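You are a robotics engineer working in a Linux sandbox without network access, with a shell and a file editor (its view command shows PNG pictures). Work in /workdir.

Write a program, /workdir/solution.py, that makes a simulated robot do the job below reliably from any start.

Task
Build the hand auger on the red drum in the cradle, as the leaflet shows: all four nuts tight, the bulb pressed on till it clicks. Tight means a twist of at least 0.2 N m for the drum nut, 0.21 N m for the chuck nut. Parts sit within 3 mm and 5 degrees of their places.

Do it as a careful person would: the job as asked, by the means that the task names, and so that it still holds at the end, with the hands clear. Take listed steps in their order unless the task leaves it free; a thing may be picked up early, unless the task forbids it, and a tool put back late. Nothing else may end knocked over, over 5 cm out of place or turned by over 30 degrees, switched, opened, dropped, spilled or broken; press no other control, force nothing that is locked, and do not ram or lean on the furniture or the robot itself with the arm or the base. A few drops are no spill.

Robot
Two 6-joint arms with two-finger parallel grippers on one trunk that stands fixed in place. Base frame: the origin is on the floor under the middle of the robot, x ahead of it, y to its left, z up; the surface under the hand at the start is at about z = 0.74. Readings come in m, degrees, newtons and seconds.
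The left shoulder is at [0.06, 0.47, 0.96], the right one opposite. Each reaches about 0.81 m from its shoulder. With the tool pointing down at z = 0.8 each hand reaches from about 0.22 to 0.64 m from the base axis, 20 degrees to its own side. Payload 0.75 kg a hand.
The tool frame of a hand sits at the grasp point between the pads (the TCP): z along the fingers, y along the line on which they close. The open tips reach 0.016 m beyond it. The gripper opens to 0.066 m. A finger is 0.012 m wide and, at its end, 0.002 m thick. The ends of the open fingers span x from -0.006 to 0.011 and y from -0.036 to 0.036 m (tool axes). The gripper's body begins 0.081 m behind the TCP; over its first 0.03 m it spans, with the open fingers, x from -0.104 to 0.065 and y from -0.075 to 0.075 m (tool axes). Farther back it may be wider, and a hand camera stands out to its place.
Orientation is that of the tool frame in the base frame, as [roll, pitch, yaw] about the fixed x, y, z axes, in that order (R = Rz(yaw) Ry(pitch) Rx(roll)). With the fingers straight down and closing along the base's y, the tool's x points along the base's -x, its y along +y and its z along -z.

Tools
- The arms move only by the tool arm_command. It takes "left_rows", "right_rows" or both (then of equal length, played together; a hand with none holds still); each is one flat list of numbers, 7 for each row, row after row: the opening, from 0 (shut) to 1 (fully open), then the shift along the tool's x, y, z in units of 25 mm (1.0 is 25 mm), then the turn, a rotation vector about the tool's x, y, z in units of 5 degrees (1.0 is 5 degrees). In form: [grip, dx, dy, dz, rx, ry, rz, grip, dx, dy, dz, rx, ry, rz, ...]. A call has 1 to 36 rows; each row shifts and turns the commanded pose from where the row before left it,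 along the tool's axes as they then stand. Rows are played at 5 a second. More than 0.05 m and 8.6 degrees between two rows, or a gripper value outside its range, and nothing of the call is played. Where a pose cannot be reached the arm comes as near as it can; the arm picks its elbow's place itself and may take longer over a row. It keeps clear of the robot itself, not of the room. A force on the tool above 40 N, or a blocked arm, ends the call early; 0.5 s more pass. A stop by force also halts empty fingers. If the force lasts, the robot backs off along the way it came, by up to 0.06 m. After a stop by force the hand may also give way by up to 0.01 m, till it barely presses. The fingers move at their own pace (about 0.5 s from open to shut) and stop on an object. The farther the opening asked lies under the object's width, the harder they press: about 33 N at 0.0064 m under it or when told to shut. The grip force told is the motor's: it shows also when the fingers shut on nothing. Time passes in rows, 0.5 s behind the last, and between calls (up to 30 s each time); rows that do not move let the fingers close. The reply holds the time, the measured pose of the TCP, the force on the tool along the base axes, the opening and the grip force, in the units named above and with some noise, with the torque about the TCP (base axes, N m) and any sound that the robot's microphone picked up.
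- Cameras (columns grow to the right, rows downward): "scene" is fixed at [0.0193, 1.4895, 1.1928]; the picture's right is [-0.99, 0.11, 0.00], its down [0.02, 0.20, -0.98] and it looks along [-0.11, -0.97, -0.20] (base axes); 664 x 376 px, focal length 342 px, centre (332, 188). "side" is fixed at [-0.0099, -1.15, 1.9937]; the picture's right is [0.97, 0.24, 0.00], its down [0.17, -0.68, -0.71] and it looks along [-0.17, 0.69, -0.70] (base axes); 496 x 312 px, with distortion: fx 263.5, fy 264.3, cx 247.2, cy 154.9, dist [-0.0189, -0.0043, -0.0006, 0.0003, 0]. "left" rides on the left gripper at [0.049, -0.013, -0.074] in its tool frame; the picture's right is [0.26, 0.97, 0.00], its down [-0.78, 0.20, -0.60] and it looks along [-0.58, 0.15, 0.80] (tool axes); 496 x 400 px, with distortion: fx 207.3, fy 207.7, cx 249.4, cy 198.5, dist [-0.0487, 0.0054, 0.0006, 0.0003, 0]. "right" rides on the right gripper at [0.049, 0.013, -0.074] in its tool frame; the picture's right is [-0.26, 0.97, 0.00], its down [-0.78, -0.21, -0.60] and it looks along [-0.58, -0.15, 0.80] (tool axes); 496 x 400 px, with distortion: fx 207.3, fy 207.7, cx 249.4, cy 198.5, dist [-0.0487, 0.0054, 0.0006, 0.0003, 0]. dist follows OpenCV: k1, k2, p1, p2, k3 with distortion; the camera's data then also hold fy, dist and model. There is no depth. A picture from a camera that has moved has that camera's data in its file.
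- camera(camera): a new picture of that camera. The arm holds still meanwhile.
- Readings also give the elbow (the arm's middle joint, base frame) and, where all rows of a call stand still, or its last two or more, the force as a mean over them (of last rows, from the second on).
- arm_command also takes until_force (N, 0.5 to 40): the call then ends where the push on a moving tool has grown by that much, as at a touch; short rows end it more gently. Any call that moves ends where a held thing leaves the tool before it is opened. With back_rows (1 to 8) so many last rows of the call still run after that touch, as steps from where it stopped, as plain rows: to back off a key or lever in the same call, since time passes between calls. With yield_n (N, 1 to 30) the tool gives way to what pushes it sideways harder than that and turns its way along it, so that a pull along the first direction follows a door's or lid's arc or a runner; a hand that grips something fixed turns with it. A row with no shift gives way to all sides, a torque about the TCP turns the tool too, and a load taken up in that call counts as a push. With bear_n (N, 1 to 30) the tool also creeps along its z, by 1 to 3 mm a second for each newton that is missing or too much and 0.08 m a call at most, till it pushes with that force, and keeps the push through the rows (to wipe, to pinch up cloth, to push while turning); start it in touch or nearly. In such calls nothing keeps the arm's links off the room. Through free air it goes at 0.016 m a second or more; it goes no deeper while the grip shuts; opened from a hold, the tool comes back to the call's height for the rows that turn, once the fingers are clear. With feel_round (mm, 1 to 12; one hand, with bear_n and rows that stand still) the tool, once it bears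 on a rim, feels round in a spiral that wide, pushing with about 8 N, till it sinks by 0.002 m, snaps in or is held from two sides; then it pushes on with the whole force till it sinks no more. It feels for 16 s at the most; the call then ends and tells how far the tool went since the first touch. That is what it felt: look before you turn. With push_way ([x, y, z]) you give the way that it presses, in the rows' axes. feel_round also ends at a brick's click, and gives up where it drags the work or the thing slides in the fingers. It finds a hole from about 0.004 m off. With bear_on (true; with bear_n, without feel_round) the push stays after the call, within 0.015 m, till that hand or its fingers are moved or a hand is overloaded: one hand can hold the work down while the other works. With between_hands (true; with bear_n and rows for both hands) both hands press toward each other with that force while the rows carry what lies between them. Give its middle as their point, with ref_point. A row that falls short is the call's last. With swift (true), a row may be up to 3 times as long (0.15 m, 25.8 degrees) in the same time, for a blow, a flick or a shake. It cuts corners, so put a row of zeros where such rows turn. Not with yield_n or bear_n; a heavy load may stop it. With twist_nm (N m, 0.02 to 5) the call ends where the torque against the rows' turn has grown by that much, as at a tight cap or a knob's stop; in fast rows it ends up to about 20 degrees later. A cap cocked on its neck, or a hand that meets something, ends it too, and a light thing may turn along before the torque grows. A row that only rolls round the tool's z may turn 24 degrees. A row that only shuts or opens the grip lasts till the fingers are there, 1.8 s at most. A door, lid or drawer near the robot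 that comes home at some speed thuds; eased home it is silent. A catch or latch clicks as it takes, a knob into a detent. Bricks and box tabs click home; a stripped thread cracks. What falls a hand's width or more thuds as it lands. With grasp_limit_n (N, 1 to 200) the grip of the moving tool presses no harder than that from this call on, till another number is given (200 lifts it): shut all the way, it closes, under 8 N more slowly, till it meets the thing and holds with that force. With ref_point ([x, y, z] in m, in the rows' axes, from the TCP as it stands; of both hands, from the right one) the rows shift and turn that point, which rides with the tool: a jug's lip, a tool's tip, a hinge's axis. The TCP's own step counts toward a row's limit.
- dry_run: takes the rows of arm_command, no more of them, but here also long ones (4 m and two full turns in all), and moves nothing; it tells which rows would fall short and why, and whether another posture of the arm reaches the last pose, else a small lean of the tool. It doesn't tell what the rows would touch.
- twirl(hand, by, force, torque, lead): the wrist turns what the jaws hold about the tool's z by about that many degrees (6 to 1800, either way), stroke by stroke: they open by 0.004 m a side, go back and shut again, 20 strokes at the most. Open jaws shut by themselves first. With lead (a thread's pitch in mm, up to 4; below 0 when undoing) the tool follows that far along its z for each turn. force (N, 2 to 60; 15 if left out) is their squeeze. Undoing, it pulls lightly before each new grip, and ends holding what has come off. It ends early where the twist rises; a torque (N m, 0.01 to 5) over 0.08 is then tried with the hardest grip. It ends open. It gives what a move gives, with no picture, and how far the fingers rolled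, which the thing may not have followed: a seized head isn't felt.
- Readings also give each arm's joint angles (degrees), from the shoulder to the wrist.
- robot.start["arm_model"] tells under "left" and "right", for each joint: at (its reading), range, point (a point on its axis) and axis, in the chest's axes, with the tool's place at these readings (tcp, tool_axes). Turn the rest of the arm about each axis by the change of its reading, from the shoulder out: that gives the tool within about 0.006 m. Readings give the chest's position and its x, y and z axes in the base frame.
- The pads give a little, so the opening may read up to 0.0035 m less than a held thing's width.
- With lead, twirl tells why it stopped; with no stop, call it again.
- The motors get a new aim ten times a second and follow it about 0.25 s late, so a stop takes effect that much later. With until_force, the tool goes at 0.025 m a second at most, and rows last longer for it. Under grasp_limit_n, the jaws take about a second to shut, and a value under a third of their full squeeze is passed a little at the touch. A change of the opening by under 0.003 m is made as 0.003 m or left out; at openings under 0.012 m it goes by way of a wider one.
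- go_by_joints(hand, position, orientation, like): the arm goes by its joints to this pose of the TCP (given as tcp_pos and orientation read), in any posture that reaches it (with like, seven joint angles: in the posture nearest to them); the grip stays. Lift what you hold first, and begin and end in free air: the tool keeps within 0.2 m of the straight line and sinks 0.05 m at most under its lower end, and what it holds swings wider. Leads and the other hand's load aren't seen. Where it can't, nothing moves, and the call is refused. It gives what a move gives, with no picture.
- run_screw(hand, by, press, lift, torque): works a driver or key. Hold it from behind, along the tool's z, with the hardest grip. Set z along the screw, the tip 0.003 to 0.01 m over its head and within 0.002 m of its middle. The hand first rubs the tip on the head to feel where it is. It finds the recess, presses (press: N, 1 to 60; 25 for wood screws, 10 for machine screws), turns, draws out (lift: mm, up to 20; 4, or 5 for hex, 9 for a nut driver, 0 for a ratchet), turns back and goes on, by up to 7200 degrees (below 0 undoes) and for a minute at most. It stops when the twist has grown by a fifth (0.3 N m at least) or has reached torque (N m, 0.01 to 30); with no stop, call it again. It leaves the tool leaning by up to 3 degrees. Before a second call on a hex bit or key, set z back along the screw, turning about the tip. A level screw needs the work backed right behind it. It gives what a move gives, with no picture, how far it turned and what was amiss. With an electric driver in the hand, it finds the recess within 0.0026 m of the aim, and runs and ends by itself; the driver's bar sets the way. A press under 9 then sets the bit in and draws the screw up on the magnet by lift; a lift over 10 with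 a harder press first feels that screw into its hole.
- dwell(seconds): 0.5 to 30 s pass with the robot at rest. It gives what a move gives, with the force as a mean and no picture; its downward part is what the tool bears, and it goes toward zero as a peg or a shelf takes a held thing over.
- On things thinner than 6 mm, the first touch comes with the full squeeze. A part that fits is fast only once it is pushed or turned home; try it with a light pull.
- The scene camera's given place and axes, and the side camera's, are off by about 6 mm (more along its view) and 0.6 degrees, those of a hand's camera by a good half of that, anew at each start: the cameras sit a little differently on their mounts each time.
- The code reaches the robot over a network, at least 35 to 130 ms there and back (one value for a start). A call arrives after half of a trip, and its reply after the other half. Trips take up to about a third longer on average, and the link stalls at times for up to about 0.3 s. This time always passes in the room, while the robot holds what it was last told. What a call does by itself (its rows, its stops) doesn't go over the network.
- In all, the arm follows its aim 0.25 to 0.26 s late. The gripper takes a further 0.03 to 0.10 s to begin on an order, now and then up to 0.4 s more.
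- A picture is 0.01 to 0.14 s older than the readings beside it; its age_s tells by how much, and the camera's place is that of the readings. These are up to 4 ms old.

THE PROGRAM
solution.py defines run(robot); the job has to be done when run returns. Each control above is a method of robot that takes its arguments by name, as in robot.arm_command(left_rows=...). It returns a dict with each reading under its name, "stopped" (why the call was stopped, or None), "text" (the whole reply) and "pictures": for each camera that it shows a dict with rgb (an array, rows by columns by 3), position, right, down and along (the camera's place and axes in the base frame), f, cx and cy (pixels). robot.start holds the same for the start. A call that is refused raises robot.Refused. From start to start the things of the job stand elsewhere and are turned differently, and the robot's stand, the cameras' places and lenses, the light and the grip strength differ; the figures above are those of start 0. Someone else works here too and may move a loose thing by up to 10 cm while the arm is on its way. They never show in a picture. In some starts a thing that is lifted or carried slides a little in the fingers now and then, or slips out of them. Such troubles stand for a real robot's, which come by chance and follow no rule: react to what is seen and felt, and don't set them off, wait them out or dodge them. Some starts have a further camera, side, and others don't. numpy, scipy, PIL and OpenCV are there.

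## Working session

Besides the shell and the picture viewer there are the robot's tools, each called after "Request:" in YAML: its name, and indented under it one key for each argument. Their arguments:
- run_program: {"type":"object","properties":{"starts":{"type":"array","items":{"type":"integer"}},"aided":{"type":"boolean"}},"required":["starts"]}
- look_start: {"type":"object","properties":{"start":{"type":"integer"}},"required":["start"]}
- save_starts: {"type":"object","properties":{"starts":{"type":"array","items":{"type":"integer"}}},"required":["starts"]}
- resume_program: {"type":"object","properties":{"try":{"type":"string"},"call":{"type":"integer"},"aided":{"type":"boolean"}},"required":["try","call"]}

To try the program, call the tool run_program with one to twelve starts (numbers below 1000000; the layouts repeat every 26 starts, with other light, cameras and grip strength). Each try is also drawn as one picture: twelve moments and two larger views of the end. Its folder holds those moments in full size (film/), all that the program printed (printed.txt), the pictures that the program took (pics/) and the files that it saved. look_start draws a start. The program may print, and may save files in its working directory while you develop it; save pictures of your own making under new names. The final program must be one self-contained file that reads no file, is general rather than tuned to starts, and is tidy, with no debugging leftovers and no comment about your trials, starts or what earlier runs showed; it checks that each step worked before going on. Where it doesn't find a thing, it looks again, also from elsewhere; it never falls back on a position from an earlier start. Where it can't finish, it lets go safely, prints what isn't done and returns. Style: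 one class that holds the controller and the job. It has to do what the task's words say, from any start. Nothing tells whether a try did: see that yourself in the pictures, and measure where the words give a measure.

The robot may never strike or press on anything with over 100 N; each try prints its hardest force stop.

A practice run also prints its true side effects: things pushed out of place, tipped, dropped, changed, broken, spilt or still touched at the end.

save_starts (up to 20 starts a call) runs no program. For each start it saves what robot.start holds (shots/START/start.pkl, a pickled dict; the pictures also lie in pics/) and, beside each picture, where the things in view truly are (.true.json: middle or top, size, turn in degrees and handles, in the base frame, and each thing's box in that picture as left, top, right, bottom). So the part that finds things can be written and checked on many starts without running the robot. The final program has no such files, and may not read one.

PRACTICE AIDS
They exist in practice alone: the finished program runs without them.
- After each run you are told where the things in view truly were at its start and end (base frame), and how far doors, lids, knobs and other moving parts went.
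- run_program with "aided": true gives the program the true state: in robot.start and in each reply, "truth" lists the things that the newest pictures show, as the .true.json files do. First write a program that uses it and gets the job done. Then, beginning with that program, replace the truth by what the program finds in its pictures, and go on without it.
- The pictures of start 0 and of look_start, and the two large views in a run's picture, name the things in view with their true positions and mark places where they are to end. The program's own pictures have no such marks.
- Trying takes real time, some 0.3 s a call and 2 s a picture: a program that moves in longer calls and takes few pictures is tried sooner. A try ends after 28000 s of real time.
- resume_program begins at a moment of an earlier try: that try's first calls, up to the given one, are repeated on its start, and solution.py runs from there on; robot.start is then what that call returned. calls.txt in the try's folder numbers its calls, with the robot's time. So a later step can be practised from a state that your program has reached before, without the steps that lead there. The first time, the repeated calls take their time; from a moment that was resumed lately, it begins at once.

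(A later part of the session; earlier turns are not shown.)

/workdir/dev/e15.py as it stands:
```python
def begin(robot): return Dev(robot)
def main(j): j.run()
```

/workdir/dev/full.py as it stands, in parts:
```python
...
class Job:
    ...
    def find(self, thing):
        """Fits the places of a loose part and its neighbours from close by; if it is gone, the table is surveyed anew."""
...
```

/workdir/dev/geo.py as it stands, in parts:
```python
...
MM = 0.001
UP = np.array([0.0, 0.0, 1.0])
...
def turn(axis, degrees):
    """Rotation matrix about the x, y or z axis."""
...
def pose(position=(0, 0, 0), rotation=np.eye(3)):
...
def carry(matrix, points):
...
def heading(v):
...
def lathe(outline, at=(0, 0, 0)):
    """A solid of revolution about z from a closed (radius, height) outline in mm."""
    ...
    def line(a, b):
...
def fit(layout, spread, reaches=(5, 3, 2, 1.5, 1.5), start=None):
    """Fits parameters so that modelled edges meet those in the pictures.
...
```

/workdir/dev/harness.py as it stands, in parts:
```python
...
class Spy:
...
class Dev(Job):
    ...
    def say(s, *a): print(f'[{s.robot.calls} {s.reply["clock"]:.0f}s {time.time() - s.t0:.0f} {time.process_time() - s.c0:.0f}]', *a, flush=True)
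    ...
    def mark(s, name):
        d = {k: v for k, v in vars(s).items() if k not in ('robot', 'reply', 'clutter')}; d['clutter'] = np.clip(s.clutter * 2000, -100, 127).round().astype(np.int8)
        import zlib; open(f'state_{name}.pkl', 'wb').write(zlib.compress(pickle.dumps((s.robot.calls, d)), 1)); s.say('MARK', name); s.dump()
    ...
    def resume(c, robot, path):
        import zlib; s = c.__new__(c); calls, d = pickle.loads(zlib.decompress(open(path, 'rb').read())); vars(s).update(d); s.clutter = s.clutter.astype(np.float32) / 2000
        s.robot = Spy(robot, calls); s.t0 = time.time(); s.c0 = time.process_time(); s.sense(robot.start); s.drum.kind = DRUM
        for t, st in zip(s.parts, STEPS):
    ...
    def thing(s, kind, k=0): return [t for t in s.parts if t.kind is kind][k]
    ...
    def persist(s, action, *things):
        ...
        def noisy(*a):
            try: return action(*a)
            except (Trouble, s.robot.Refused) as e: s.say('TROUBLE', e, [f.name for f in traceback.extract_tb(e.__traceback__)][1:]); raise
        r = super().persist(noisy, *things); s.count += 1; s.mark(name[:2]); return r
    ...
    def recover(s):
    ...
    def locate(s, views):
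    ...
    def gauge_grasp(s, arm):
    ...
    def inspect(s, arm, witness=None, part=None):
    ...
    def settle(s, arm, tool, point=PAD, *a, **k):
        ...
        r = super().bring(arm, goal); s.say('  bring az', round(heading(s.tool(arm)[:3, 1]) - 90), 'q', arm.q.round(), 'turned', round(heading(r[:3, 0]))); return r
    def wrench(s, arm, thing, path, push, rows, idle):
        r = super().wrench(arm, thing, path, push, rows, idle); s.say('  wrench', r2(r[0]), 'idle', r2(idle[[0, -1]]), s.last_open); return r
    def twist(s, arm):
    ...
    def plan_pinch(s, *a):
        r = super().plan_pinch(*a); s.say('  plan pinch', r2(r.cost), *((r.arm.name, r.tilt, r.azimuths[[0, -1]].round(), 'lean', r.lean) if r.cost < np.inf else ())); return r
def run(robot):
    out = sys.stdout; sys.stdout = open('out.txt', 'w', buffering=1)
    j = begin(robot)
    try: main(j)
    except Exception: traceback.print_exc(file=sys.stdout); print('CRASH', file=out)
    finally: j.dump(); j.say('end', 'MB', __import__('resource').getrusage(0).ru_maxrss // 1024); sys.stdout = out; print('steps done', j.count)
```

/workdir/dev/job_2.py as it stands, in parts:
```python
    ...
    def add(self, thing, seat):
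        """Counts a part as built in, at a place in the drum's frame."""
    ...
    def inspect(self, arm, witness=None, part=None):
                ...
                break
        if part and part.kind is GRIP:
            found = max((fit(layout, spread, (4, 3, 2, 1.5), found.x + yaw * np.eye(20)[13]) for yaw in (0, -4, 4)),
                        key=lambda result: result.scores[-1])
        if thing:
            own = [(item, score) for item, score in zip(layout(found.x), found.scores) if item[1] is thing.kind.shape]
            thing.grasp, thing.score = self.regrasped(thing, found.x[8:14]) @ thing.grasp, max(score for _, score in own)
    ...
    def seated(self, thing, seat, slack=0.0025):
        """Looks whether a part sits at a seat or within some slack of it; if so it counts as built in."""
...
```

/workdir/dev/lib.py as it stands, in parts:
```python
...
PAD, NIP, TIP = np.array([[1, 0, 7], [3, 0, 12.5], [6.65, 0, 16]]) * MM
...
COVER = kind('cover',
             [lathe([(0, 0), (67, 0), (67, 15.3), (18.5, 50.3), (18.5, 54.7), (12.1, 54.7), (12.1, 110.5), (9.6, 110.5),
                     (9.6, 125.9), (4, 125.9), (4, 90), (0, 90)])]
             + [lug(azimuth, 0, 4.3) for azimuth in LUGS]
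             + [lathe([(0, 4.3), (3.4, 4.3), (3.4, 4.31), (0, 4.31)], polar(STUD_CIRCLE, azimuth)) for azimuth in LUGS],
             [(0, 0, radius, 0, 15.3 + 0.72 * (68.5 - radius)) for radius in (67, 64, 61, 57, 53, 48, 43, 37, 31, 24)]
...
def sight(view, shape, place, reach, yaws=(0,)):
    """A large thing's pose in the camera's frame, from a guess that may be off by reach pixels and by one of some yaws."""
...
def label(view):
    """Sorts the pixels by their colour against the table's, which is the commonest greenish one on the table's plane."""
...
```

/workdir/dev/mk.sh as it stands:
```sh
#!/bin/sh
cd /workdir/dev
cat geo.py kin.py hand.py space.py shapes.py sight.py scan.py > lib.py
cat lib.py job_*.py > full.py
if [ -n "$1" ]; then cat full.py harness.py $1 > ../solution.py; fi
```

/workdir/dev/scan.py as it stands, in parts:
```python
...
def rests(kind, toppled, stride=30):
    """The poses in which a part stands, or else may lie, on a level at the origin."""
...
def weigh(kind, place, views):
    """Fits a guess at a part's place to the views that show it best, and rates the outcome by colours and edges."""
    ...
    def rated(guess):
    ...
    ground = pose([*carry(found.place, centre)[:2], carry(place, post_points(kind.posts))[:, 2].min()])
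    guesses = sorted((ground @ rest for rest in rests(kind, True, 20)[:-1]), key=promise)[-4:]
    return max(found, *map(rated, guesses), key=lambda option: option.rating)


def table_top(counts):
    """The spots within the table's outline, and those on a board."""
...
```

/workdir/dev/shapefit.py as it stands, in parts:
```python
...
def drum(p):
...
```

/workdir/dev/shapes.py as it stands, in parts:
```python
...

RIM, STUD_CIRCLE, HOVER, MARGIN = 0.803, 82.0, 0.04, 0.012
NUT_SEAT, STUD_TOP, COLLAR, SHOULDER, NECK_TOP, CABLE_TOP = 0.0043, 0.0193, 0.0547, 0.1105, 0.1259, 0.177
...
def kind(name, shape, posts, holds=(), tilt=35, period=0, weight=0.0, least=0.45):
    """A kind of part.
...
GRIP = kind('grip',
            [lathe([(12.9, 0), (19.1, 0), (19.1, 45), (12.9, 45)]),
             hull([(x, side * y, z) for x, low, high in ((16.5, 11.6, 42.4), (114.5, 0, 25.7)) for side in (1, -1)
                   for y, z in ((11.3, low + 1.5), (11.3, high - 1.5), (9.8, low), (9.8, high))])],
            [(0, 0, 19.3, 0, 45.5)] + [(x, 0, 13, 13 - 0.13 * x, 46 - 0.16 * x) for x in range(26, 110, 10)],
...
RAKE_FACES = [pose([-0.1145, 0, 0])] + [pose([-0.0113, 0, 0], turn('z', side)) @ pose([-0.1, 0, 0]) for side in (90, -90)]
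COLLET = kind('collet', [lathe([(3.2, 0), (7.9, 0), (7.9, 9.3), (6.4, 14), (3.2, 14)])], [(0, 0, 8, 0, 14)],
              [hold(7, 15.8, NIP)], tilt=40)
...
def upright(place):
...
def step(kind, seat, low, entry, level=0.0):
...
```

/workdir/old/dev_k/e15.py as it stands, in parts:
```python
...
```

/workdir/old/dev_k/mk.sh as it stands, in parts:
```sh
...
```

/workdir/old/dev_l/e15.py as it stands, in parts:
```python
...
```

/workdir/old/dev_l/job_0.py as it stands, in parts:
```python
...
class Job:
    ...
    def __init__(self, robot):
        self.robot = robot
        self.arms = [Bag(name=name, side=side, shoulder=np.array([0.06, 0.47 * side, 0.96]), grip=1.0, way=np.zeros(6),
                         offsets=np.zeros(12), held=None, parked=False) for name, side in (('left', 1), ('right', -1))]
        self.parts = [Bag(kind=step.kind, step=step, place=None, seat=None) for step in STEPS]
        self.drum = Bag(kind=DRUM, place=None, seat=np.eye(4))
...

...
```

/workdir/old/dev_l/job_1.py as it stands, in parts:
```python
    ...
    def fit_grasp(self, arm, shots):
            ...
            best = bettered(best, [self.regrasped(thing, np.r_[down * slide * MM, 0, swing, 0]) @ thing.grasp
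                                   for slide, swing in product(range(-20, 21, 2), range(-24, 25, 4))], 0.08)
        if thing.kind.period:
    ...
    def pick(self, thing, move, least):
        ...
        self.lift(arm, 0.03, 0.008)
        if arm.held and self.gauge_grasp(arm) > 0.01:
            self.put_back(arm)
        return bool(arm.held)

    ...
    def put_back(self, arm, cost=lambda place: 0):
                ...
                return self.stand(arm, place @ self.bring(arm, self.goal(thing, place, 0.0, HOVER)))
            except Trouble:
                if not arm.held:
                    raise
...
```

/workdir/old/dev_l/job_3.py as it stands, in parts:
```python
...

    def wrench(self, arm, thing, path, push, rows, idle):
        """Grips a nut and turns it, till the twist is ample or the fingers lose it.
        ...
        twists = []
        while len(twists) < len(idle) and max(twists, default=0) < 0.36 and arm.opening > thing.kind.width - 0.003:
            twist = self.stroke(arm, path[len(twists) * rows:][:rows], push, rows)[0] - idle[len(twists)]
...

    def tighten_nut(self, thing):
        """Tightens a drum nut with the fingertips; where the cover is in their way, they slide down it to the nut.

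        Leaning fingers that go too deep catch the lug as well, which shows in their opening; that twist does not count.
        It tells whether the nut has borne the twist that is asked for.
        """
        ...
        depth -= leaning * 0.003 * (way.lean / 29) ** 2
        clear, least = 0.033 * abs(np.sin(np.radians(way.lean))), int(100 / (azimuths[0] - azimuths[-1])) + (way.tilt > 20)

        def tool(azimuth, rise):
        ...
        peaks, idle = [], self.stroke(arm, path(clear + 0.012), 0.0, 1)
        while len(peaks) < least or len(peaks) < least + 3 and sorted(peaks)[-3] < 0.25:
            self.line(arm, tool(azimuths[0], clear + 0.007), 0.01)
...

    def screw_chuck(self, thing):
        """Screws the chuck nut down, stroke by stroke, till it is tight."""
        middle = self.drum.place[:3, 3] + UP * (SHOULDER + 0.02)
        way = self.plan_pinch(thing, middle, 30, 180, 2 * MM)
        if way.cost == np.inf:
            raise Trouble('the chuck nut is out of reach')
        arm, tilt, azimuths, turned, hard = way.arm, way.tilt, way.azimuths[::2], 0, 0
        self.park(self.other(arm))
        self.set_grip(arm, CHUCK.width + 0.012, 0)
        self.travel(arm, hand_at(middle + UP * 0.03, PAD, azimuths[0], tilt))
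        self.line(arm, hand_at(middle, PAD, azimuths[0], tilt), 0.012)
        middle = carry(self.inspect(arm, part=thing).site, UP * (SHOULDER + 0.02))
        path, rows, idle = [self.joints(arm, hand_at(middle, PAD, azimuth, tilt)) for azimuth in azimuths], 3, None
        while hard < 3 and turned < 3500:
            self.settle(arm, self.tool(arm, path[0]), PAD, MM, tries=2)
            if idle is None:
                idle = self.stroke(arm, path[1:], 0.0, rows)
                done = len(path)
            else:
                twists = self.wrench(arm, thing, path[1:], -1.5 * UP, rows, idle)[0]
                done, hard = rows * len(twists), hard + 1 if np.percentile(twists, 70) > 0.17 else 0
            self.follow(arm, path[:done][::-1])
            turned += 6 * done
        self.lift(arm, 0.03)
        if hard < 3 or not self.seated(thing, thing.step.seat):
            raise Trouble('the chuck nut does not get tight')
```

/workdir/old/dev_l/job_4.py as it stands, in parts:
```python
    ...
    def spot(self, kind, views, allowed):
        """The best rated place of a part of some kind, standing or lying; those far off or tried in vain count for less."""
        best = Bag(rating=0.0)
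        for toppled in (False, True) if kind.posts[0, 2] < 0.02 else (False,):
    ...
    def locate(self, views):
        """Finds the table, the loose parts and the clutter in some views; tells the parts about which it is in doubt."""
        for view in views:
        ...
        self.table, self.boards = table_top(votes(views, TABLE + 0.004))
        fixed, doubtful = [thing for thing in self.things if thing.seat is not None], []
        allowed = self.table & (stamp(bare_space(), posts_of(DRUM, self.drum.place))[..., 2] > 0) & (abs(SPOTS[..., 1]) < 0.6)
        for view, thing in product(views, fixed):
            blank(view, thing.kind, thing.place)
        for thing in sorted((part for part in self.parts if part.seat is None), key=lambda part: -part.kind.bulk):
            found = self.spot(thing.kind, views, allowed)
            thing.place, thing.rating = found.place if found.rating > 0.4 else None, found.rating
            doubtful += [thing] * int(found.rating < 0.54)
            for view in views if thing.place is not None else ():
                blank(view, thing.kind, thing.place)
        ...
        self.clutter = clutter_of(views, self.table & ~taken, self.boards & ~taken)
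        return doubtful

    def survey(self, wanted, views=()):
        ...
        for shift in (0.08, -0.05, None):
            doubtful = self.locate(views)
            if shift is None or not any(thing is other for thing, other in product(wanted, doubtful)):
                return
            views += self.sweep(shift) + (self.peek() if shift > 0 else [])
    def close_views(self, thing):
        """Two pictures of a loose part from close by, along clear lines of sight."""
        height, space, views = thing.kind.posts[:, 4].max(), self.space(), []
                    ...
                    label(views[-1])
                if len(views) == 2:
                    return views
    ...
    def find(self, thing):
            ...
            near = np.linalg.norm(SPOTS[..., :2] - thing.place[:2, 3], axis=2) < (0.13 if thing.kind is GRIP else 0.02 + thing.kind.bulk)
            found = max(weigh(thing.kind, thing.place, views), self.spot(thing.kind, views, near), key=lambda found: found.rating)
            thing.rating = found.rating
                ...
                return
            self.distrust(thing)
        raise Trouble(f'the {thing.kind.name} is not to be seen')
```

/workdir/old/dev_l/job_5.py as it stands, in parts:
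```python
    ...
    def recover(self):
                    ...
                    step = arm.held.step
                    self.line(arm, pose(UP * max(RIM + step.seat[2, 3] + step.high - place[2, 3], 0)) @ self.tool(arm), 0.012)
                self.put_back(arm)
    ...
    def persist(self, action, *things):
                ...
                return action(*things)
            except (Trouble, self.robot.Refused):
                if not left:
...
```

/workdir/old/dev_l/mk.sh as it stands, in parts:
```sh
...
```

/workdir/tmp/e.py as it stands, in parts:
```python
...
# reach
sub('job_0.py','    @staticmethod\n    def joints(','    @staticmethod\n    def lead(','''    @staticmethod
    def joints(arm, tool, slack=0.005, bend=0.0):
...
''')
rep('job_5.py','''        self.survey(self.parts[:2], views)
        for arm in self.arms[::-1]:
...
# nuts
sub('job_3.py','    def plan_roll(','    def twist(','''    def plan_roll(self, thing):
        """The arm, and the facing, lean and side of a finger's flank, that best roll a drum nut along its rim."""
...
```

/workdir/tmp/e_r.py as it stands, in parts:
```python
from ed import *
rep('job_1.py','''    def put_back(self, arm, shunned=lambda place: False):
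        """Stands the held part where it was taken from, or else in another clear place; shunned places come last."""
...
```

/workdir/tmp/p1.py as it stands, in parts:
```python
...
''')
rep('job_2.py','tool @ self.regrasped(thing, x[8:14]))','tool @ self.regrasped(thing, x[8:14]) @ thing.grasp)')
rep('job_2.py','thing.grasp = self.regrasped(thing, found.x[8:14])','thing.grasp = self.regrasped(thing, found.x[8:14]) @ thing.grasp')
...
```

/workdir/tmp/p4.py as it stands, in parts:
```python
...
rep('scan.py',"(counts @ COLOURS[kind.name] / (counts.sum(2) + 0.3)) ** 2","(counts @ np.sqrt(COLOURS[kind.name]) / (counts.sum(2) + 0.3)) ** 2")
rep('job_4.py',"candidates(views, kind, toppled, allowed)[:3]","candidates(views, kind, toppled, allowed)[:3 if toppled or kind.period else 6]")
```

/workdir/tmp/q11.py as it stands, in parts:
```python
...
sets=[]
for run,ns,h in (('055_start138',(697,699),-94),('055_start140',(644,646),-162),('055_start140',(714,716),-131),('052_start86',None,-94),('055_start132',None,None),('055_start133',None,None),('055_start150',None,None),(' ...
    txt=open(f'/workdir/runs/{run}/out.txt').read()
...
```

```bash
cd /workdir/tmp; cat ed.py; cat > p30.py <<'E'
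from ed import *
rep('shapes.py',"""COLLET = kind('collet', [lathe([(3.2, 0), (7.9, 0), (7.9, 9.3), (6.4, 14), (3.2, 14)])], [(0, 0, 8, 0, 14)],""",
"""COLLET = kind('collet', [lathe([(4.2, 0), (7.4, 0), (7.85, 2.5), (7.85, 8.5), (6.2, 14.2), (3.2, 14.2)])], [(0, 0, 8, 0, 14)],""")
rep('scan.py',"""    guesses = sorted((ground @ rest for rest in rests(kind, True, 20)[:-1]), key=promise)[-4:]
    return max(found, *map(rated, guesses), key=lambda option: option.rating)
""","""    guesses = sorted((ground @ rest for rest in rests(kind, True, 20)[:-1]), key=promise)[-4:]
    found = max(found, *map(rated, guesses), key=lambda option: option.rating)
    middle = carry(found.place, centre)
    return max(found, rated(pose(middle, turn('z', 180)) @ pose(-middle) @ found.place), key=lambda option: option.rating)
""")
rep('job_4.py','''        """Two pictures of a loose part from close by, along clear lines of sight."""''',
'''        """Pictures of a loose part from close by, along clear lines of sight; more of the collet, which looks alike from all sides."""''')
rep('job_4.py',"if len(views) == 2:","if len(views) == (4 if thing.kind is COLLET else 2):")
sub('job_4.py',"            found = max(weigh(thing.kind, thing.place, views), self.spot","            self.distrust(thing)",
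"""            options = [weigh(thing.kind, thing.place, views), self.spot(thing.kind, views, near)]
            if thing.kind is COLLET and upright(options[1].place) and options[1].rating < 0.8:
                options.append(weigh(COLLET, pose(options[1].place[:3, 3]) @ rests(COLLET, True)[0], views))
            found = max(options, key=lambda option: option.rating)
            thing.rating = found.rating
            if thing.rating > thing.kind.least:
                thing.place = found.place
                return
""")
rep('job_4.py',"best = Bag(rating=0.0)","best = Bag(rating=0.0, place=np.eye(4))")
rep('job_4.py',"""        fixed, doubtful = [thing for thing in self.things if thing.seat is not None], []
""","""        fixed, loose = [thing for thing in self.things if thing.seat is not None], [part for part in self.parts if part.seat is None]
""")
rep('job_4.py',"sorted((part for part in self.parts if part.seat is None), key=lambda part: -part.kind.bulk)","sorted(loose, key=lambda part: -part.kind.bulk)")
rep('job_4.py',"""            doubtful += [thing] * int(found.rating < 0.54)
""","")
rep('job_4.py',"""        return doubtful
""","")
rep('job_4.py','''"""Finds the table, the loose parts and the clutter in some views; tells the parts about which it is in doubt."""''','''"""Finds the table, the loose parts and the clutter in some views, and rates how sure it is of each part."""''')
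rep('job_4.py',"""            doubtful = self.locate(views)
            if shift is None or not any(thing is other for thing, other in product(wanted, doubtful)):
""","""            self.locate(views)
            if shift is None or all(thing.rating >= 0.54 for thing in wanted):
""")
rep('job_1.py',"for slide, swing in product(range(-20, 21, 2), range(-24, 25, 4))], 0.08)",
"for slide, swing in product(range(-20, 21 if best.score > 0.4 else 45, 2), range(-24, 25, 4))], 0.08)")
rep('job_1.py',"""        if arm.held and self.gauge_grasp(arm) > 0.01:
            self.put_back(arm)
""","""        moved = self.gauge_grasp(arm) if arm.held else 0.0
        if arm.held and (thing.score < 0.8 * least or moved > 0.025):
            self.stand(arm, thing.place)
        elif moved > 0.01:
            self.put_back(arm)
""")
rep('job_5.py',"self.line(arm, pose(UP * max(RIM + step.seat[2, 3] + step.high - place[2, 3], 0)) @ self.tool(arm), 0.012)",
"self.lift(arm, max(RIM + step.seat[2, 3] + step.high - place[2, 3], 0))")
sub('job_2.py',"        if part and part.kind is GRIP:\n            found = max(","        if thing:\n            own",
"""        doubt = {'grip': 4 * np.eye(20)[13], 'chuck': 4 * MM * np.eye(20)[10]}.get(part and part.kind.name)
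        if doubt is not None:
            found = max((fit(layout, spread, (4, 3, 2, 1.5), found.x + sign * doubt) for sign in (0, -1, 1)),
                        key=lambda result: result.scores[-1])
""")
rep('job_3.py',"def wrench(self, arm, thing, path, push, rows, idle):","def wrench(self, arm, thing, path, push, rows, idle, ample=0.36):")
rep('job_3.py',"max(twists, default=0) < 0.36 and","max(twists, default=0) < ample and")
rep('job_3.py','''        Leaning fingers that go too deep catch the lug as well, which shows in their opening; that twist does not count.
        It tells whether the nut has borne the twist that is asked for.''',
'''        Leaning fingers creep on the nut, so they take more strokes. Too deep they catch the lug, too high they slip off;
        both show in their opening, and such a stroke does not count. It tells whether the nut has borne the twist that is asked for.''')
rep('job_3.py',"""        clear, least = 0.033 * abs(np.sin(np.radians(way.lean))), int(100 / (azimuths[0] - azimuths[-1])) + (way.tilt > 20)
""","""        clear, (sweep, ample) = 0.033 * abs(np.sin(np.radians(way.lean))), (220, 0.5) if way.lean else (100, 0.36)
        least = min(int(sweep / (azimuths[0] - azimuths[-1])), 10) + (way.tilt > 20)
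""")
sub('job_3.py',"        while len(peaks) < least or","    def screw_chuck",
'''        for count in range(least + 3 + 2 * leaning):
            if len(peaks) >= least and sorted(peaks)[-3] >= 0.25 or count == min(least, 7) and max(peaks, default=0) < 0.15:
                break
            self.line(arm, tool(azimuths[0], clear + 0.007), 0.01)
            found = self.inspect(arm, part=thing)
            self.add(thing, pose([*thing.seat[:2, 3], NUT_SEAT]))
            if found.scores[-1] < 0.4 and not count:
                break
            top = carry(found.site, [*thing.seat[:2, 3], STUD_TOP])
            self.settle(arm, tool(azimuths[0], clear + 0.003), TIP, 0.7 * MM, tries=3)
            self.drive(arm, [(self.joints(arm, tool(azimuths[0], rise)), push) for rise in (clear / 2 - MM, -depth, -depth)])
            if leaning:
                self.settle(arm, tool(azimuths[0], -depth), TIP, MM, 0.8 * MM, 2)
            twists, excess = self.wrench(arm, thing, path(-depth), push, 1, idle, ample)
            self.lift(arm, clear + depth + 0.008, 0.008)
            astray = leaning * (int(excess < -0.002) - int(excess > 0.4 * MM))
            peaks += [] if astray else [max(twists)]
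            depth += 1.2 * MM * astray
        self.lift(arm, 0.02)
        return sum(peak > 0.2 for peak in peaks) > 1

    def fasten_nut(self, thing):
        """Tightens a drum nut; one that is still loose is run down further, and one that has come off is fetched again."""
        for _ in range(3):
            if thing.seat is not None and self.tighten_nut(thing):
                return
            if thing.seat is not None and not self.seated(thing, thing.seat, 0.012):
                thing.place = None
            self.start_nut(thing)
        raise Trouble('a drum nut does not get tight')

''')
s=open('../dev/job_3.py').read(); a=s.index('    def screw_chuck')
s=s[:a]+'''    def screw_chuck(self, thing):
        """Screws the chuck nut down, stroke by stroke, till it is tight; the twist counts once the turns match its height."""
        middle = self.drum.place[:3, 3] + UP * (SHOULDER + 0.02)
        way = self.plan_pinch(thing, middle, 30, 180, 2 * MM)
        if way.cost == np.inf:
            raise Trouble('the chuck nut is out of reach')
        arm, tilt, azimuths, rows = way.arm, way.tilt, way.azimuths[::2], 3
        self.park(self.other(arm))
        self.set_grip(arm, CHUCK.width + 0.012, 0)
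        self.travel(arm, hand_at(middle + UP * 0.03, PAD, azimuths[0], tilt))
        self.line(arm, hand_at(middle, PAD, azimuths[0], tilt), 0.012)
        middle = carry(self.inspect(arm, part=thing).site, UP * (SHOULDER + 0.02))
        path = [self.joints(arm, hand_at(middle, PAD, azimuth, tilt)) for azimuth in azimuths]
        due, wanted, hard, idle = 360 * (thing.seat[2, 3] - SHOULDER - 0.5 * MM) / CHUCK_PITCH, 3 + (tilt > 30), 0, None
        while hard < wanted and due > -2000:
            self.settle(arm, self.tool(arm, path[0]), PAD, MM, tries=2)
            if idle is None:
                idle, done = self.stroke(arm, path[1:], 0.0, rows), len(path)
            else:
                twists = self.wrench(arm, thing, path[1:], -1.5 * UP, rows, idle)[0]
                done = rows * len(twists)
                due -= 6 * done
                hard = hard + 1 if np.percentile(twists, 70) > (0.17 if due < 0 else 0.28) else 0
            self.follow(arm, path[:done][::-1])
        self.lift(arm, 0.03)
        if hard < wanted or not self.seated(thing, thing.step.seat):
            self.add(thing, pose(UP * 0.003) @ thing.step.seat)
            raise Trouble('the chuck nut does not get tight')
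'''
open('../dev/job_3.py','w').write(s)
rep('shapes.py',"RIM, STUD_CIRCLE, HOVER, MARGIN = 0.803, 82.0, 0.04, 0.012","RIM, STUD_CIRCLE, CHUCK_PITCH, HOVER, MARGIN = 0.803, 82.0, 0.0015, 0.04, 0.012")
rep('job_0.py',"""        self.robot = robot
""","""        self.robot, self.mishaps = robot, (Trouble, robot.Refused, ValueError)
""")
rep('job_0.py',"Bag(kind=step.kind, step=step, place=None, seat=None)","Bag(kind=step.kind, step=step, place=None, seat=None, rating=0.0)")
s=open('../dev/job_5.py').read().replace("(Trouble, self.robot.Refused)","self.mishaps").replace("            except Trouble:\n                self.recover()","            except self.mishaps:\n                self.recover()")
s+='''

def run(robot):
    Job(robot).run()
'''
open('../dev/job_5.py','w').write(s)
s=open('../dev/harness.py').read()
s=s.replace("if k not in ('robot', 'reply', 'clutter')","if k not in ('robot', 'reply', 'clutter', 'mishaps')").replace("s.robot = Spy(robot, calls);","s.robot = Spy(robot, calls); s.mishaps = (Trouble, robot.Refused, ValueError);")
s=s.replace("except (Trouble, s.robot.Refused) as e: s.say('TROUBLE'","except s.mishaps as e: s.say('TROUBLE'")
s=s.replace("def wrench(s, arm, thing, path, push, rows, idle):\n        r = super().wrench(arm, thing, path, push, rows, idle)","def wrench(s, arm, thing, path, push, rows, idle, *a):\n        r = super().wrench(arm, thing, path, push, rows, idle, *a)")
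open('../dev/harness.py','w').write(s)
E
python3 p30.py; cd ..; sh dev/mk.sh e15.py; sed -n 1,30p dev/geo.py; cat tmp/mock.py
```

```text
def sub(path, a, b, new):
    path='/workdir/dev/'+path; s=open(path).read(); i=s.index(a); k=s.index(b,i+1) if b else len(s)
    open(path,'w').write(s[:i]+new+s[k:])
def rep(path,a,b,n=1):
    path='/workdir/dev/'+path; s=open(path).read(); assert a in s,(path,a); open(path,'w').write(s.replace(a,b) if n==0 else s.replace(a,b,n))
from itertools import product
from types import SimpleNamespace as Bag

import cv2
import numpy as np
from scipy.ndimage import distance_transform_edt, map_coordinates
from scipy.optimize import least_squares
from scipy.spatial import ConvexHull
from scipy.spatial.transform import Rotation

MM = 0.001
UP = np.array([0.0, 0.0, 1.0])


def first_of(options):
    return next((option for option in options if option is not None), None)


# ---------------------------------------------------------------- frames

def unit(v):
    return v / np.maximum(np.linalg.norm(v, axis=-1, keepdims=True), 1e-12)


def turn(axis, degrees):
    """Rotation matrix about the x, y or z axis."""
    c, s = np.cos(np.radians(degrees)), np.sin(np.radians(degrees))
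    if axis == 'x':
        return np.array([[1, 0, 0], [0, c, -s], [0, s, c]])
    if axis == 'y':
import sys; sys.path[:0]=['/workdir/tmp','/workdir/dev']
exec(open('/workdir/dev/full.py').read()+open('/workdir/dev/harness.py').read())
from dbg import sheet, overlay; from tt import *
COL={'drum':(170,35,30),'cover':(170,35,30),'coil':(45,45,45),'grip':(45,45,45),'nut':(55,55,55),'collet':(190,150,50),'ring':(215,205,215),'chuck':(215,205,215),'bulb':(215,205,215)}
class Mock:
    class Refused(Exception): pass
    def __init__(s,i):
        s.start=pickle.load(open(f'/workdir/shots/{i}/start.pkl','rb')); s.r=dict(s.start); T=truth(i); s.pic=s.start['pictures']
        s.w=[Bag(kind=NAMES[t['name']],place=place_of(t),by=None,on=False,turn=0) for t in T if t['name'] in NAMES]
        s.w=[t for k,t in enumerate(s.w) if t.kind is NUT or not any(o.kind is t.kind for o in s.w[k+1:])]; s.drum=next(t for t in s.w if t.kind is DRUM)
        s.junk=[[hull([(np.array(t['centre'])+turn('z',t['yaw'])@(np.array(t['size'])*[x,y,0]/2))*[1,1,0]*1000+[0,0,z*1000] for x in(-1,1) for y in(-1,1) for z in (.74,t['foot_top_z'][1]-.01*(t['name']=='auger parts board'))])] for t in T if t['name']=='auger parts board']
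        if i in (1,4): x,y0,y1={1:(725,25,420),4:(695,-150,220)}[i]; s.junk.append([hull([(x+a+(z-740)*.3,y,z) for a in (0,5) for y in (y0,y1) for z in (740,1000)])])
        s.T={n:pose(s.start[n+'_tcp_pos'],Rotation.from_euler('xyz',s.start[n+'_orientation'],degrees=True).as_matrix()) for n in('left','right')}
        s.mount={n:inverse(s.T[n])@make_view(s.pic[n]).pose for n in s.T}; s.op={n:.066 for n in s.T}; s.clock=0; s.rays={}; s.nut=None
    def reply(s):
        r=dict(s.r,clock=s.clock,text='',pictures={})
        for n,T in s.T.items():
            r[n+'_tcp_pos']=T[:3,3].tolist(); r[n+'_orientation']=Rotation.from_matrix(T[:3,:3]).as_euler('xyz',degrees=True).tolist(); r[n+'_opening']=round(s.op[n],4)
            r[n+'_ft_torque']=[0,0,.3*(s.nut is not None and s.op[n]<.033 and (s.nut.kind is NUT or s.nut.turn>60))]
            if 'press' in s.j.robot.tag: r['text']='snap'
        return r
    def arm_command(s,left_rows=None,right_rows=None,**k):
        n='left' if left_rows else 'right'; rows=np.reshape(left_rows or right_rows,(-1,7)); assert np.isfinite(rows).all() and len(rows)<=36
        assert (np.linalg.norm(rows[:,1:4],axis=1)<2).all() and (np.linalg.norm(rows[:,4:],axis=1)<1.72).all()
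        for g,*d in rows:
            s.T[n]=s.T[n]@pose(np.array(d[:3])*.025,spin(np.array(d[3:])*5)); held=next((t for t in s.w if t.by==n),None); s.clock+=.2
            if held: held.place=s.T[n]@held.grasp
            if held and held.kind is GRIP and held.place[2,3]<TABLE+.007:
                for t in s.w:
                    if (t.kind is NUT or t.kind is RING) and not t.on:
                        p=carry(inverse(held.place),t.place[:3,3])[:2]; d=p-np.clip(p,[0,-.0113],[.1145,.0113]); a=np.linalg.norm(d)
                        if 0<a<t.kind.posts[0,2]: t.place=pose(held.place[:3,:3]@[*(d/a*(t.kind.posts[0,2]-a)),0]*[1,1,0])@t.place
            if g>0:
                s.op[n]=g*.066; s.nut=None
                if held:
                    held.by=None; rel=inverse(s.drum.place)@held.place; st=min((x for x in STEPS if x.kind is held.kind),key=lambda x:np.linalg.norm((x.seat-rel)[:2,3]))
                    if np.linalg.norm((st.seat-rel)[:2,3])<.006:
                        held.on=True; held.place=s.drum.place@pose(st.seat[:3,3]+UP*{'nut':.0055,'chuck':.006,'bulb':.0025}.get(held.kind.name,0),rel[:3,:3]); held.seat=st.seat
                    else: held.place=pose(UP*(TABLE-carry(held.place,post_points(held.kind.posts))[:,2].min()))@held.place
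            elif not held and s.op[n]>0 and not s.nut:
                s.op[n]=0; tag=s.j.robot.tag
                for t in s.w:
                    if t.on:
                        if ('fasten' in tag and t.kind is NUT or 'screw' in tag and t.kind is CHUCK) and np.linalg.norm((s.T[n]-t.place)[:3,3])<.028: s.nut=t; s.op[n]=t.kind.width-.001
                        continue
                    for way in t.kind.holds:
                        if np.linalg.norm(carry(t.place,way.tools[...,:3,3]+way.tools[...,:3,:3]@way.pad)-carry(s.T[n],way.pad),axis=-1).min()<.003 and any(getattr(p,'hold',0) is way for p in s.j.parts): t.by=n; t.grasp=inverse(s.T[n])@t.place; s.op[n]=way.width-.001
            if s.nut: s.nut.turn+=1; s.nut.place[2,3]=s.drum.place[2,3]+s.nut.seat[2,3]
        s.clock+=.7; return s.reply()
    def camera(s,camera):
        n=camera; v=make_view(s.pic[n]); v.pose=s.T[n]@s.mount[n]; s.clock+=.3
        if n not in s.rays: s.rays[n]=rays_of(v,np.stack(np.meshgrid(np.arange(496),np.arange(400)),-1))
        R=s.rays[n]; W=R@v.pose[:3,:3].T; D=(TABLE-v.pose[2,3])/np.minimum(W[...,2],-1e-6); F=v.pose[:3,3]+W*D[...,None]
        im=np.where(((F[...,0]>.22)&(F[...,0]<.9)&(F[...,1]<.6)&(F[...,1]>-.8))[...,None],[135.,150,138],[150.,130,120]); eye=inverse(v.pose)
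        items=[(t.kind.shape,eye@t.place,COL[t.kind.name],post_points(t.kind.posts)) for t in s.w]+[(f,p,(60,60,60),f[0].points) for f,p in zip(FINGERS,finger_places(s.mount[n],s.op[n]))]+[(b,eye,(150,105,70) if b[0].points[:,2].max()<.8 else (225,215,220),b[0].points) for b in s.junk]
        for shape,p,c,pts in items:
            P=carry(p,pts); P=P[P[:,2]>.3*np.linalg.norm(P,axis=1)]
            if not len(P): continue
            q=project(v,P); lo=np.clip(q.min(0)-8,0,[496,400]).astype(int); hi=np.clip(q.max(0)+8,0,[496,400]).astype(int)
            if (hi-lo).min()<3: continue
            w=slice(lo[1],hi[1]),slice(lo[0],hi[0]); d=depth_of([(shape,p)],R[w].reshape(-1,3)).reshape(R[w].shape[:2]); m=d<D[w]
            X=W[w]*np.where(np.isfinite(d),d,9)[...,None]; N=unit(np.cross(np.gradient(X,axis=0),np.gradient(X,axis=1))*1e8)
            c=np.where((carry(inverse(p),R[w]*np.where(np.isfinite(d),d,9)[...,None])[...,2:]<BOSS)&(shape is NUT.shape),COL['collet'],c)
            im[w][m]=(np.array(c)*(.7+.4*abs(N@unit(np.array([.3,.2,1]))))[...,None])[m]; D[w][m]=d[m]
        r=s.reply(); r['pictures']={n:dict(s.pic[n],rgb=np.clip(cv2.GaussianBlur(im,(0,0),.7)+np.random.randn(400,496,3),0,255).astype(np.uint8),position=v.pose[:3,3],right=v.pose[:3,0],down=v.pose[:3,1],along=v.pose[:3,2])}; return r
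class M(Dev):
    lead=staticmethod(lambda *a,**k: np.zeros(6))
    def reckon(s,arm): arm.aim=arm.q; arm.way=np.zeros(6)
    def gauge_camera(s,arm): s.park(s.other(arm))
    def world(s,thing): return min((t for t in s.robot.robot.w if t.kind is thing.kind),key=lambda t:np.linalg.norm((t.place-thing.place)[:3,3]))
    def roll_nut(s,thing): super().roll_nut(thing); s.world(thing).place[2,3]=RIM+NUT_SEAT
    def view_work(s,thing,*a):
        if 'swing' in s.robot.tag: s.world(thing).place=thing.place.copy()
        return super().view_work(thing,*a)
    def mark(s,name): s.say('MARK',name)
if __name__=='__main__':
  for i in map(int,sys.argv[1:]):
    os.makedirs(f'/workdir/tmp/mock{i}',exist_ok=True); os.chdir(f'/workdir/tmp/mock{i}'); open('views.pkl','w'); out=sys.stdout; sys.stdout=open('out.txt','w',buffering=1)
    r=Mock(i); j=M(r); r.j=j
    try: j.run()
    except Exception: traceback.print_exc(file=sys.stdout)
    sys.stdout=out; print(i,'steps',j.count,'clock',round(r.clock),[l[:200] for l in open('out.txt') if 'TROUBLE' in l or 'Error' in l or 'recover ' in l][:4],flush=True)
```

```bash
cd /workdir/tmp; cat > p31.py <<'E'
from ed import *
rep('job_1.py',"""            self.stand(arm, thing.place)
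        elif moved""","""            thing.grasp = thing.taken
            self.stand(arm, thing.place)
        elif moved""")
rep('job_3.py',"def tighten_nut(self, thing):","def tighten_nut(self, thing, wary):")
rep('job_3.py',"if found.scores[-1] < 0.4 and not count:","if wary and found.scores[-1] < 0.4:")
rep('job_3.py',"""        for _ in range(3):
            if thing.seat is not None and self.tighten_nut(thing):""","""        for attempt in range(3):
            if thing.seat is not None and self.tighten_nut(thing, attempt == 0):""")
rep('job_3.py','''both show in their opening, and such a stroke does not count. It tells whether the nut has borne the twist that is asked for.''',
'''both show in their opening, and such a stroke does not count. If wary, it stops where it does not see the nut.
        It tells whether the nut has borne the twist that is asked for.''')
s=open('../dev/geo.py').read()
open('../dev/geo.py','w').write('''"""Builds the hand auger on the drum in its cradle.

The hand cameras are gauged on the fingers and the arms on the drum. Each part is then found by colour and outline, gripped,
lined up by sight and put on, in the leaflet's order; the nuts are turned till their twist is felt, and the bulb is pressed till
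it clicks. Lengths are in metres and angles in degrees, and a pose is a 4 x 4 matrix in the base frame, unless said otherwise.
"""
'''+s)
E
python3 p31.py; cd ..; sh dev/mk.sh e15.py; cd tmp; cat > q12.py <<'E'
from rp import *
j=replay('055_start134','03'); c=j.thing(COVER); w=j.V[199]; arm=arm_of(j,199)
print(w.held[0]); arm.held=c; c.hold=COVER.holds[0]
v=j.V[194]; p=[p for k,p in v.things if k=='cover'][0]; c.place=p
c.grasp=c.taken=w.held[1]; j.queue=[199]; t=time.time(); j.gauge_grasp(arm); print(time.time()-t)
j=replay('055_start154','15'); c=j.thing(CHUCK)
for n in (794,857):
    j.add(c,c.step.seat); j.queue=[n]; j.inspect(arm_of(j,n),part=c)
for run in ('055_start150','055_start140','055_start133'):
    j=replay(run,'15'); c=j.thing(CHUCK)
    for n in [n for n,v in j.V.items() if v.tag.startswith('16')]:
        j.add(c,c.step.seat); j.queue=[n]; j.inspect(arm_of(j,n),part=c)
for run,n0 in (('055_start138',694),('055_start140',641),('055_start140',684),('052_start86',679),('052_start88',614),('055_start150',697),('052_start97',650)):
    j=replay(run,'13'); c=j.thing(COLLET); ns=sorted(n for n in j.V if n<=n0)[-2:]
    c.place=[p for k,p in j.V[ns[-1]].things if k=='collet'][0]
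    def cv(thing):
        views=[]
        for n in ns: j.queue=[n]; v=j.look(arm_of(j,n)); label(v); views.append(v)
        return views
    j.close_views=cv; t=time.time(); j.find(c); print(run,round(heading(c.place[:3,2])),time.time()-t)
E
(python3 mock.py 8 > m8.txt 2>&1 &) ; python3 q12.py
```

```text
cover
[185 0s 8 7]   grasp 30.7 0.84 open 0.019 0.0 lean [-0.3  0.1] e[ 4. -4.  3.] yaw 82 -4.0
7.756567001342773
[791 0s 2 2]   inspect [1.2 1.5 0.5] [0.5 0.2 0.2] cable [-0.1 -0. ] [0.78 0.15 0.46] seat 110.1 ([0.476, 0.0, 0.938], -144.0, 0)
[791 0s 4 4]   inspect [ 0.8 -1.2  0.6] [-0.1  0.3  0.1] cable [-0.  0.] [0.9  0.21 0.83] seat 115.3 ([0.475, -0.001, 0.937], 123.0, 0)
[770 0s 2 2]   inspect [0.4 0.7 0.9] [ 0.2 -0.  -0.9] cable [-0. -0.] [0.89 0.14 0.38] seat 110.0 ([0.475, 0.0, 0.938], 45.0, 0)
[770 0s 3 3]   inspect [ 0.4 -0.6  0. ] [-0.1 -0.1 -2.1] cable [-0.  0.] [0.85 0.53 0.81] seat 111.8 ([0.475, -0.001, 0.933], 45.0, 0)
[778 0s 2 2]   inspect [ 0.  -0.1  0.5] [-0.1  0.2 -1. ] cable [-0.  -0.1] [0.88 0.26 0.95] seat 116.1 ([0.476, -0.1, 0.938], 92.0, 0)
[778 0s 4 4]   inspect [ 0.3 -0.3  0.1] [-0.   0.1 -1.7] cable [-0.   0.1] [0.71 0.83 0.77] seat 111.9 ([0.476, -0.1, 0.932], 34.0, 0)
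[842 0s 2 2]   inspect [1.6 0.9 0.4] [ 0.4 -0.  -1.3] cable [-0.1 -0. ] [0.89 0.17 0.4 ] seat 115.2 ([0.476, 0.0, 0.938], -105.0, 0)
[842 0s 4 4]   inspect [ 0.5 -0.7  0. ] [-0.1 -0.  -2. ] cable [-0.  0.] [0.85 0.66 0.81] seat 112.3 ([0.476, -0.001, 0.932], -151.0, 0)
[689 0s 2 2] find collet moved [2. 5. 8.] 0.65 up89 e[ 2. -2.  5.] tilt90
055_start138 -96 1.8630642890930176
[637 0s 2 2] find collet moved [ 6.  5. 11.] 0.7 up90 e[2. 4. 3.] tilt90
055_start140 -161 1.6068177223205566
[637 0s 2 2] find collet moved [8. 1. 6.] 0.71 up89 e[ 5.  3. -0.] tilt90
055_start140 -174 1.9896759986877441
[674 0s 3 3] find collet moved [-1. -2.  3.] 0.77 up89 e[ 2. -0.  6.] tilt90
052_start86 -95 2.6555981636047363
[610 0s 2 2] find collet moved [ 7.  4. 10.] 0.7 up90 e[3. 4. 3.] tilt90
052_start88 -162 1.8351914882659912
[693 0s 1 1] find collet moved [-1. -0.  2.] 0.86 e[-5. -8.  0.]
055_start150 -154 1.1839995384216309
[645 0s 4 4] find collet moved [-1.  0.  1.] 0.74 e[2. 3. 3.]
052_start97 -42 4.209375619888306
```

```bash
cd /workdir; sleep 200; cat tmp/m8.txt; grep -n "fasten\|wrench\|screw\|collet" tmp/mock8/out.txt | cut -c1-150 | tail -50
```

```text
8 steps 19 clock 1835 ['[843 1828s 267 295] recover  [None, None]\n']
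3:[45 74s 60 61] locate 12 coil 0.93  | cover 0.94  | nut 0.89  | nut 0.87  | nut 0.85  | ring 0.90  | grip 0.93  | collet 0.86 up90  | chuck 0.97  | 
4:[76 144s 121 124] locate 12 coil 0.93  | cover 0.94  | nut 0.89  | nut 0.87  | nut 0.85  | ring 0.91  | grip 0.93  | collet 0.87 up90  | chuck 0.97 
85:[327 1012s 193 207] ===== 08fasten_nut nut
89:[347 1039s 195 209]   wrench [0.3 0.3 0.3 0.3 0.3 0.3] idle [-0.07 -0.07] 0.0239
91:[361 1055s 196 210]   wrench [0.3 0.3 0.3 0.3 0.3 0.3] idle [-0.07 -0.07] 0.0239
93:[375 1071s 197 212]   wrench [0.3 0.3 0.3 0.3 0.3 0.3] idle [-0.07 -0.07] 0.0239
95:[389 1088s 197 213]   wrench [0.3 0.3 0.3 0.3 0.3 0.3] idle [-0.07 -0.07] 0.0239
97:[403 1104s 198 214]   wrench [0.3 0.3 0.3 0.3 0.3 0.3] idle [-0.07 -0.07] 0.0239
99:[417 1120s 199 215]   wrench [0.3 0.3 0.3 0.3 0.3 0.3] idle [-0.07 -0.07] 0.0239
101:[431 1136s 200 216]   wrench [0.3 0.3 0.3 0.3 0.3 0.3] idle [-0.07 -0.07] 0.0239
103:[445 1152s 201 217]   wrench [0.3 0.3 0.3 0.3 0.3 0.3] idle [-0.07 -0.07] 0.0239
105:[447 1156s 201 217] ===== 09fasten_nut nut
109:[467 1182s 202 219]   wrench [0.3 0.3 0.3 0.3 0.3 0.3] idle [-0.08 -0.08] 0.0239
111:[481 1199s 203 220]   wrench [0.3 0.3 0.3 0.3 0.3 0.3] idle [-0.08 -0.08] 0.0239
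113:[495 1215s 204 221]   wrench [0.3 0.3 0.3 0.3 0.3 0.3] idle [-0.08 -0.08] 0.0239
115:[509 1231s 205 223]   wrench [0.3 0.3 0.3 0.3 0.3 0.3] idle [-0.08 -0.08] 0.0239
117:[511 1234s 205 223] ===== 10fasten_nut nut
121:[531 1265s 207 225]   wrench [0.3 0.3 0.3 0.3 0.3 0.3] idle [-0.08 -0.08] 0.0239
123:[544 1281s 208 226]   wrench [0.3 0.3 0.3 0.3 0.3 0.3] idle [-0.08 -0.08] 0.0239
125:[557 1297s 209 227]   wrench [0.3 0.3 0.3 0.3 0.3 0.3] idle [-0.08 -0.08] 0.0239
127:[570 1313s 210 228]   wrench [0.3 0.3 0.3 0.3 0.3 0.3] idle [-0.08 -0.08] 0.0239
160:[641 1450s 237 259] ===== 14slide_on collet
161:[650 1471s 242 265] find collet moved [-0.  0.  0.] 0.89 up90 
162:[650 1471s 242 265] plan collet [ 439. -249.  748.] right cost 2.09 hold 0 tilt -35 az -93 direct
188:[713 1591s 252 278] ===== 16screw_chuck chuck
191:[741 1639s 254 280]   wrench [ 0.  0.  0.  0. -0.  0.  0. -0.  0.  0.] idle [-0.07 -0.07] 0.031
192:[755 1663s 254 280]   wrench [ 0.   0.   0.   0.  -0.   0.   0.   0.3  0.3  0.3] idle [-0.07 -0.07] 0.031
193:[769 1687s 254 280]   wrench [0.3 0.3 0.3 0.3 0.3 0.3 0.3 0.3 0.3 0.3] idle [-0.07 -0.07] 0.031
194:[783 1711s 254 280]   wrench [0.3 0.3 0.3 0.3 0.3 0.3 0.3 0.3 0.3 0.3] idle [-0.07 -0.07] 0.031
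195:[797 1735s 254 280]   wrench [0.3 0.3 0.3 0.3 0.3 0.3 0.3 0.3 0.3 0.3] idle [-0.07 -0.07] 0.031
```

```bash
cd /workdir; sh dev/mk.sh e15.py; mkdir -p old/dev_m; cp dev/*.py old/dev_m/
```

```text
(no output)
```

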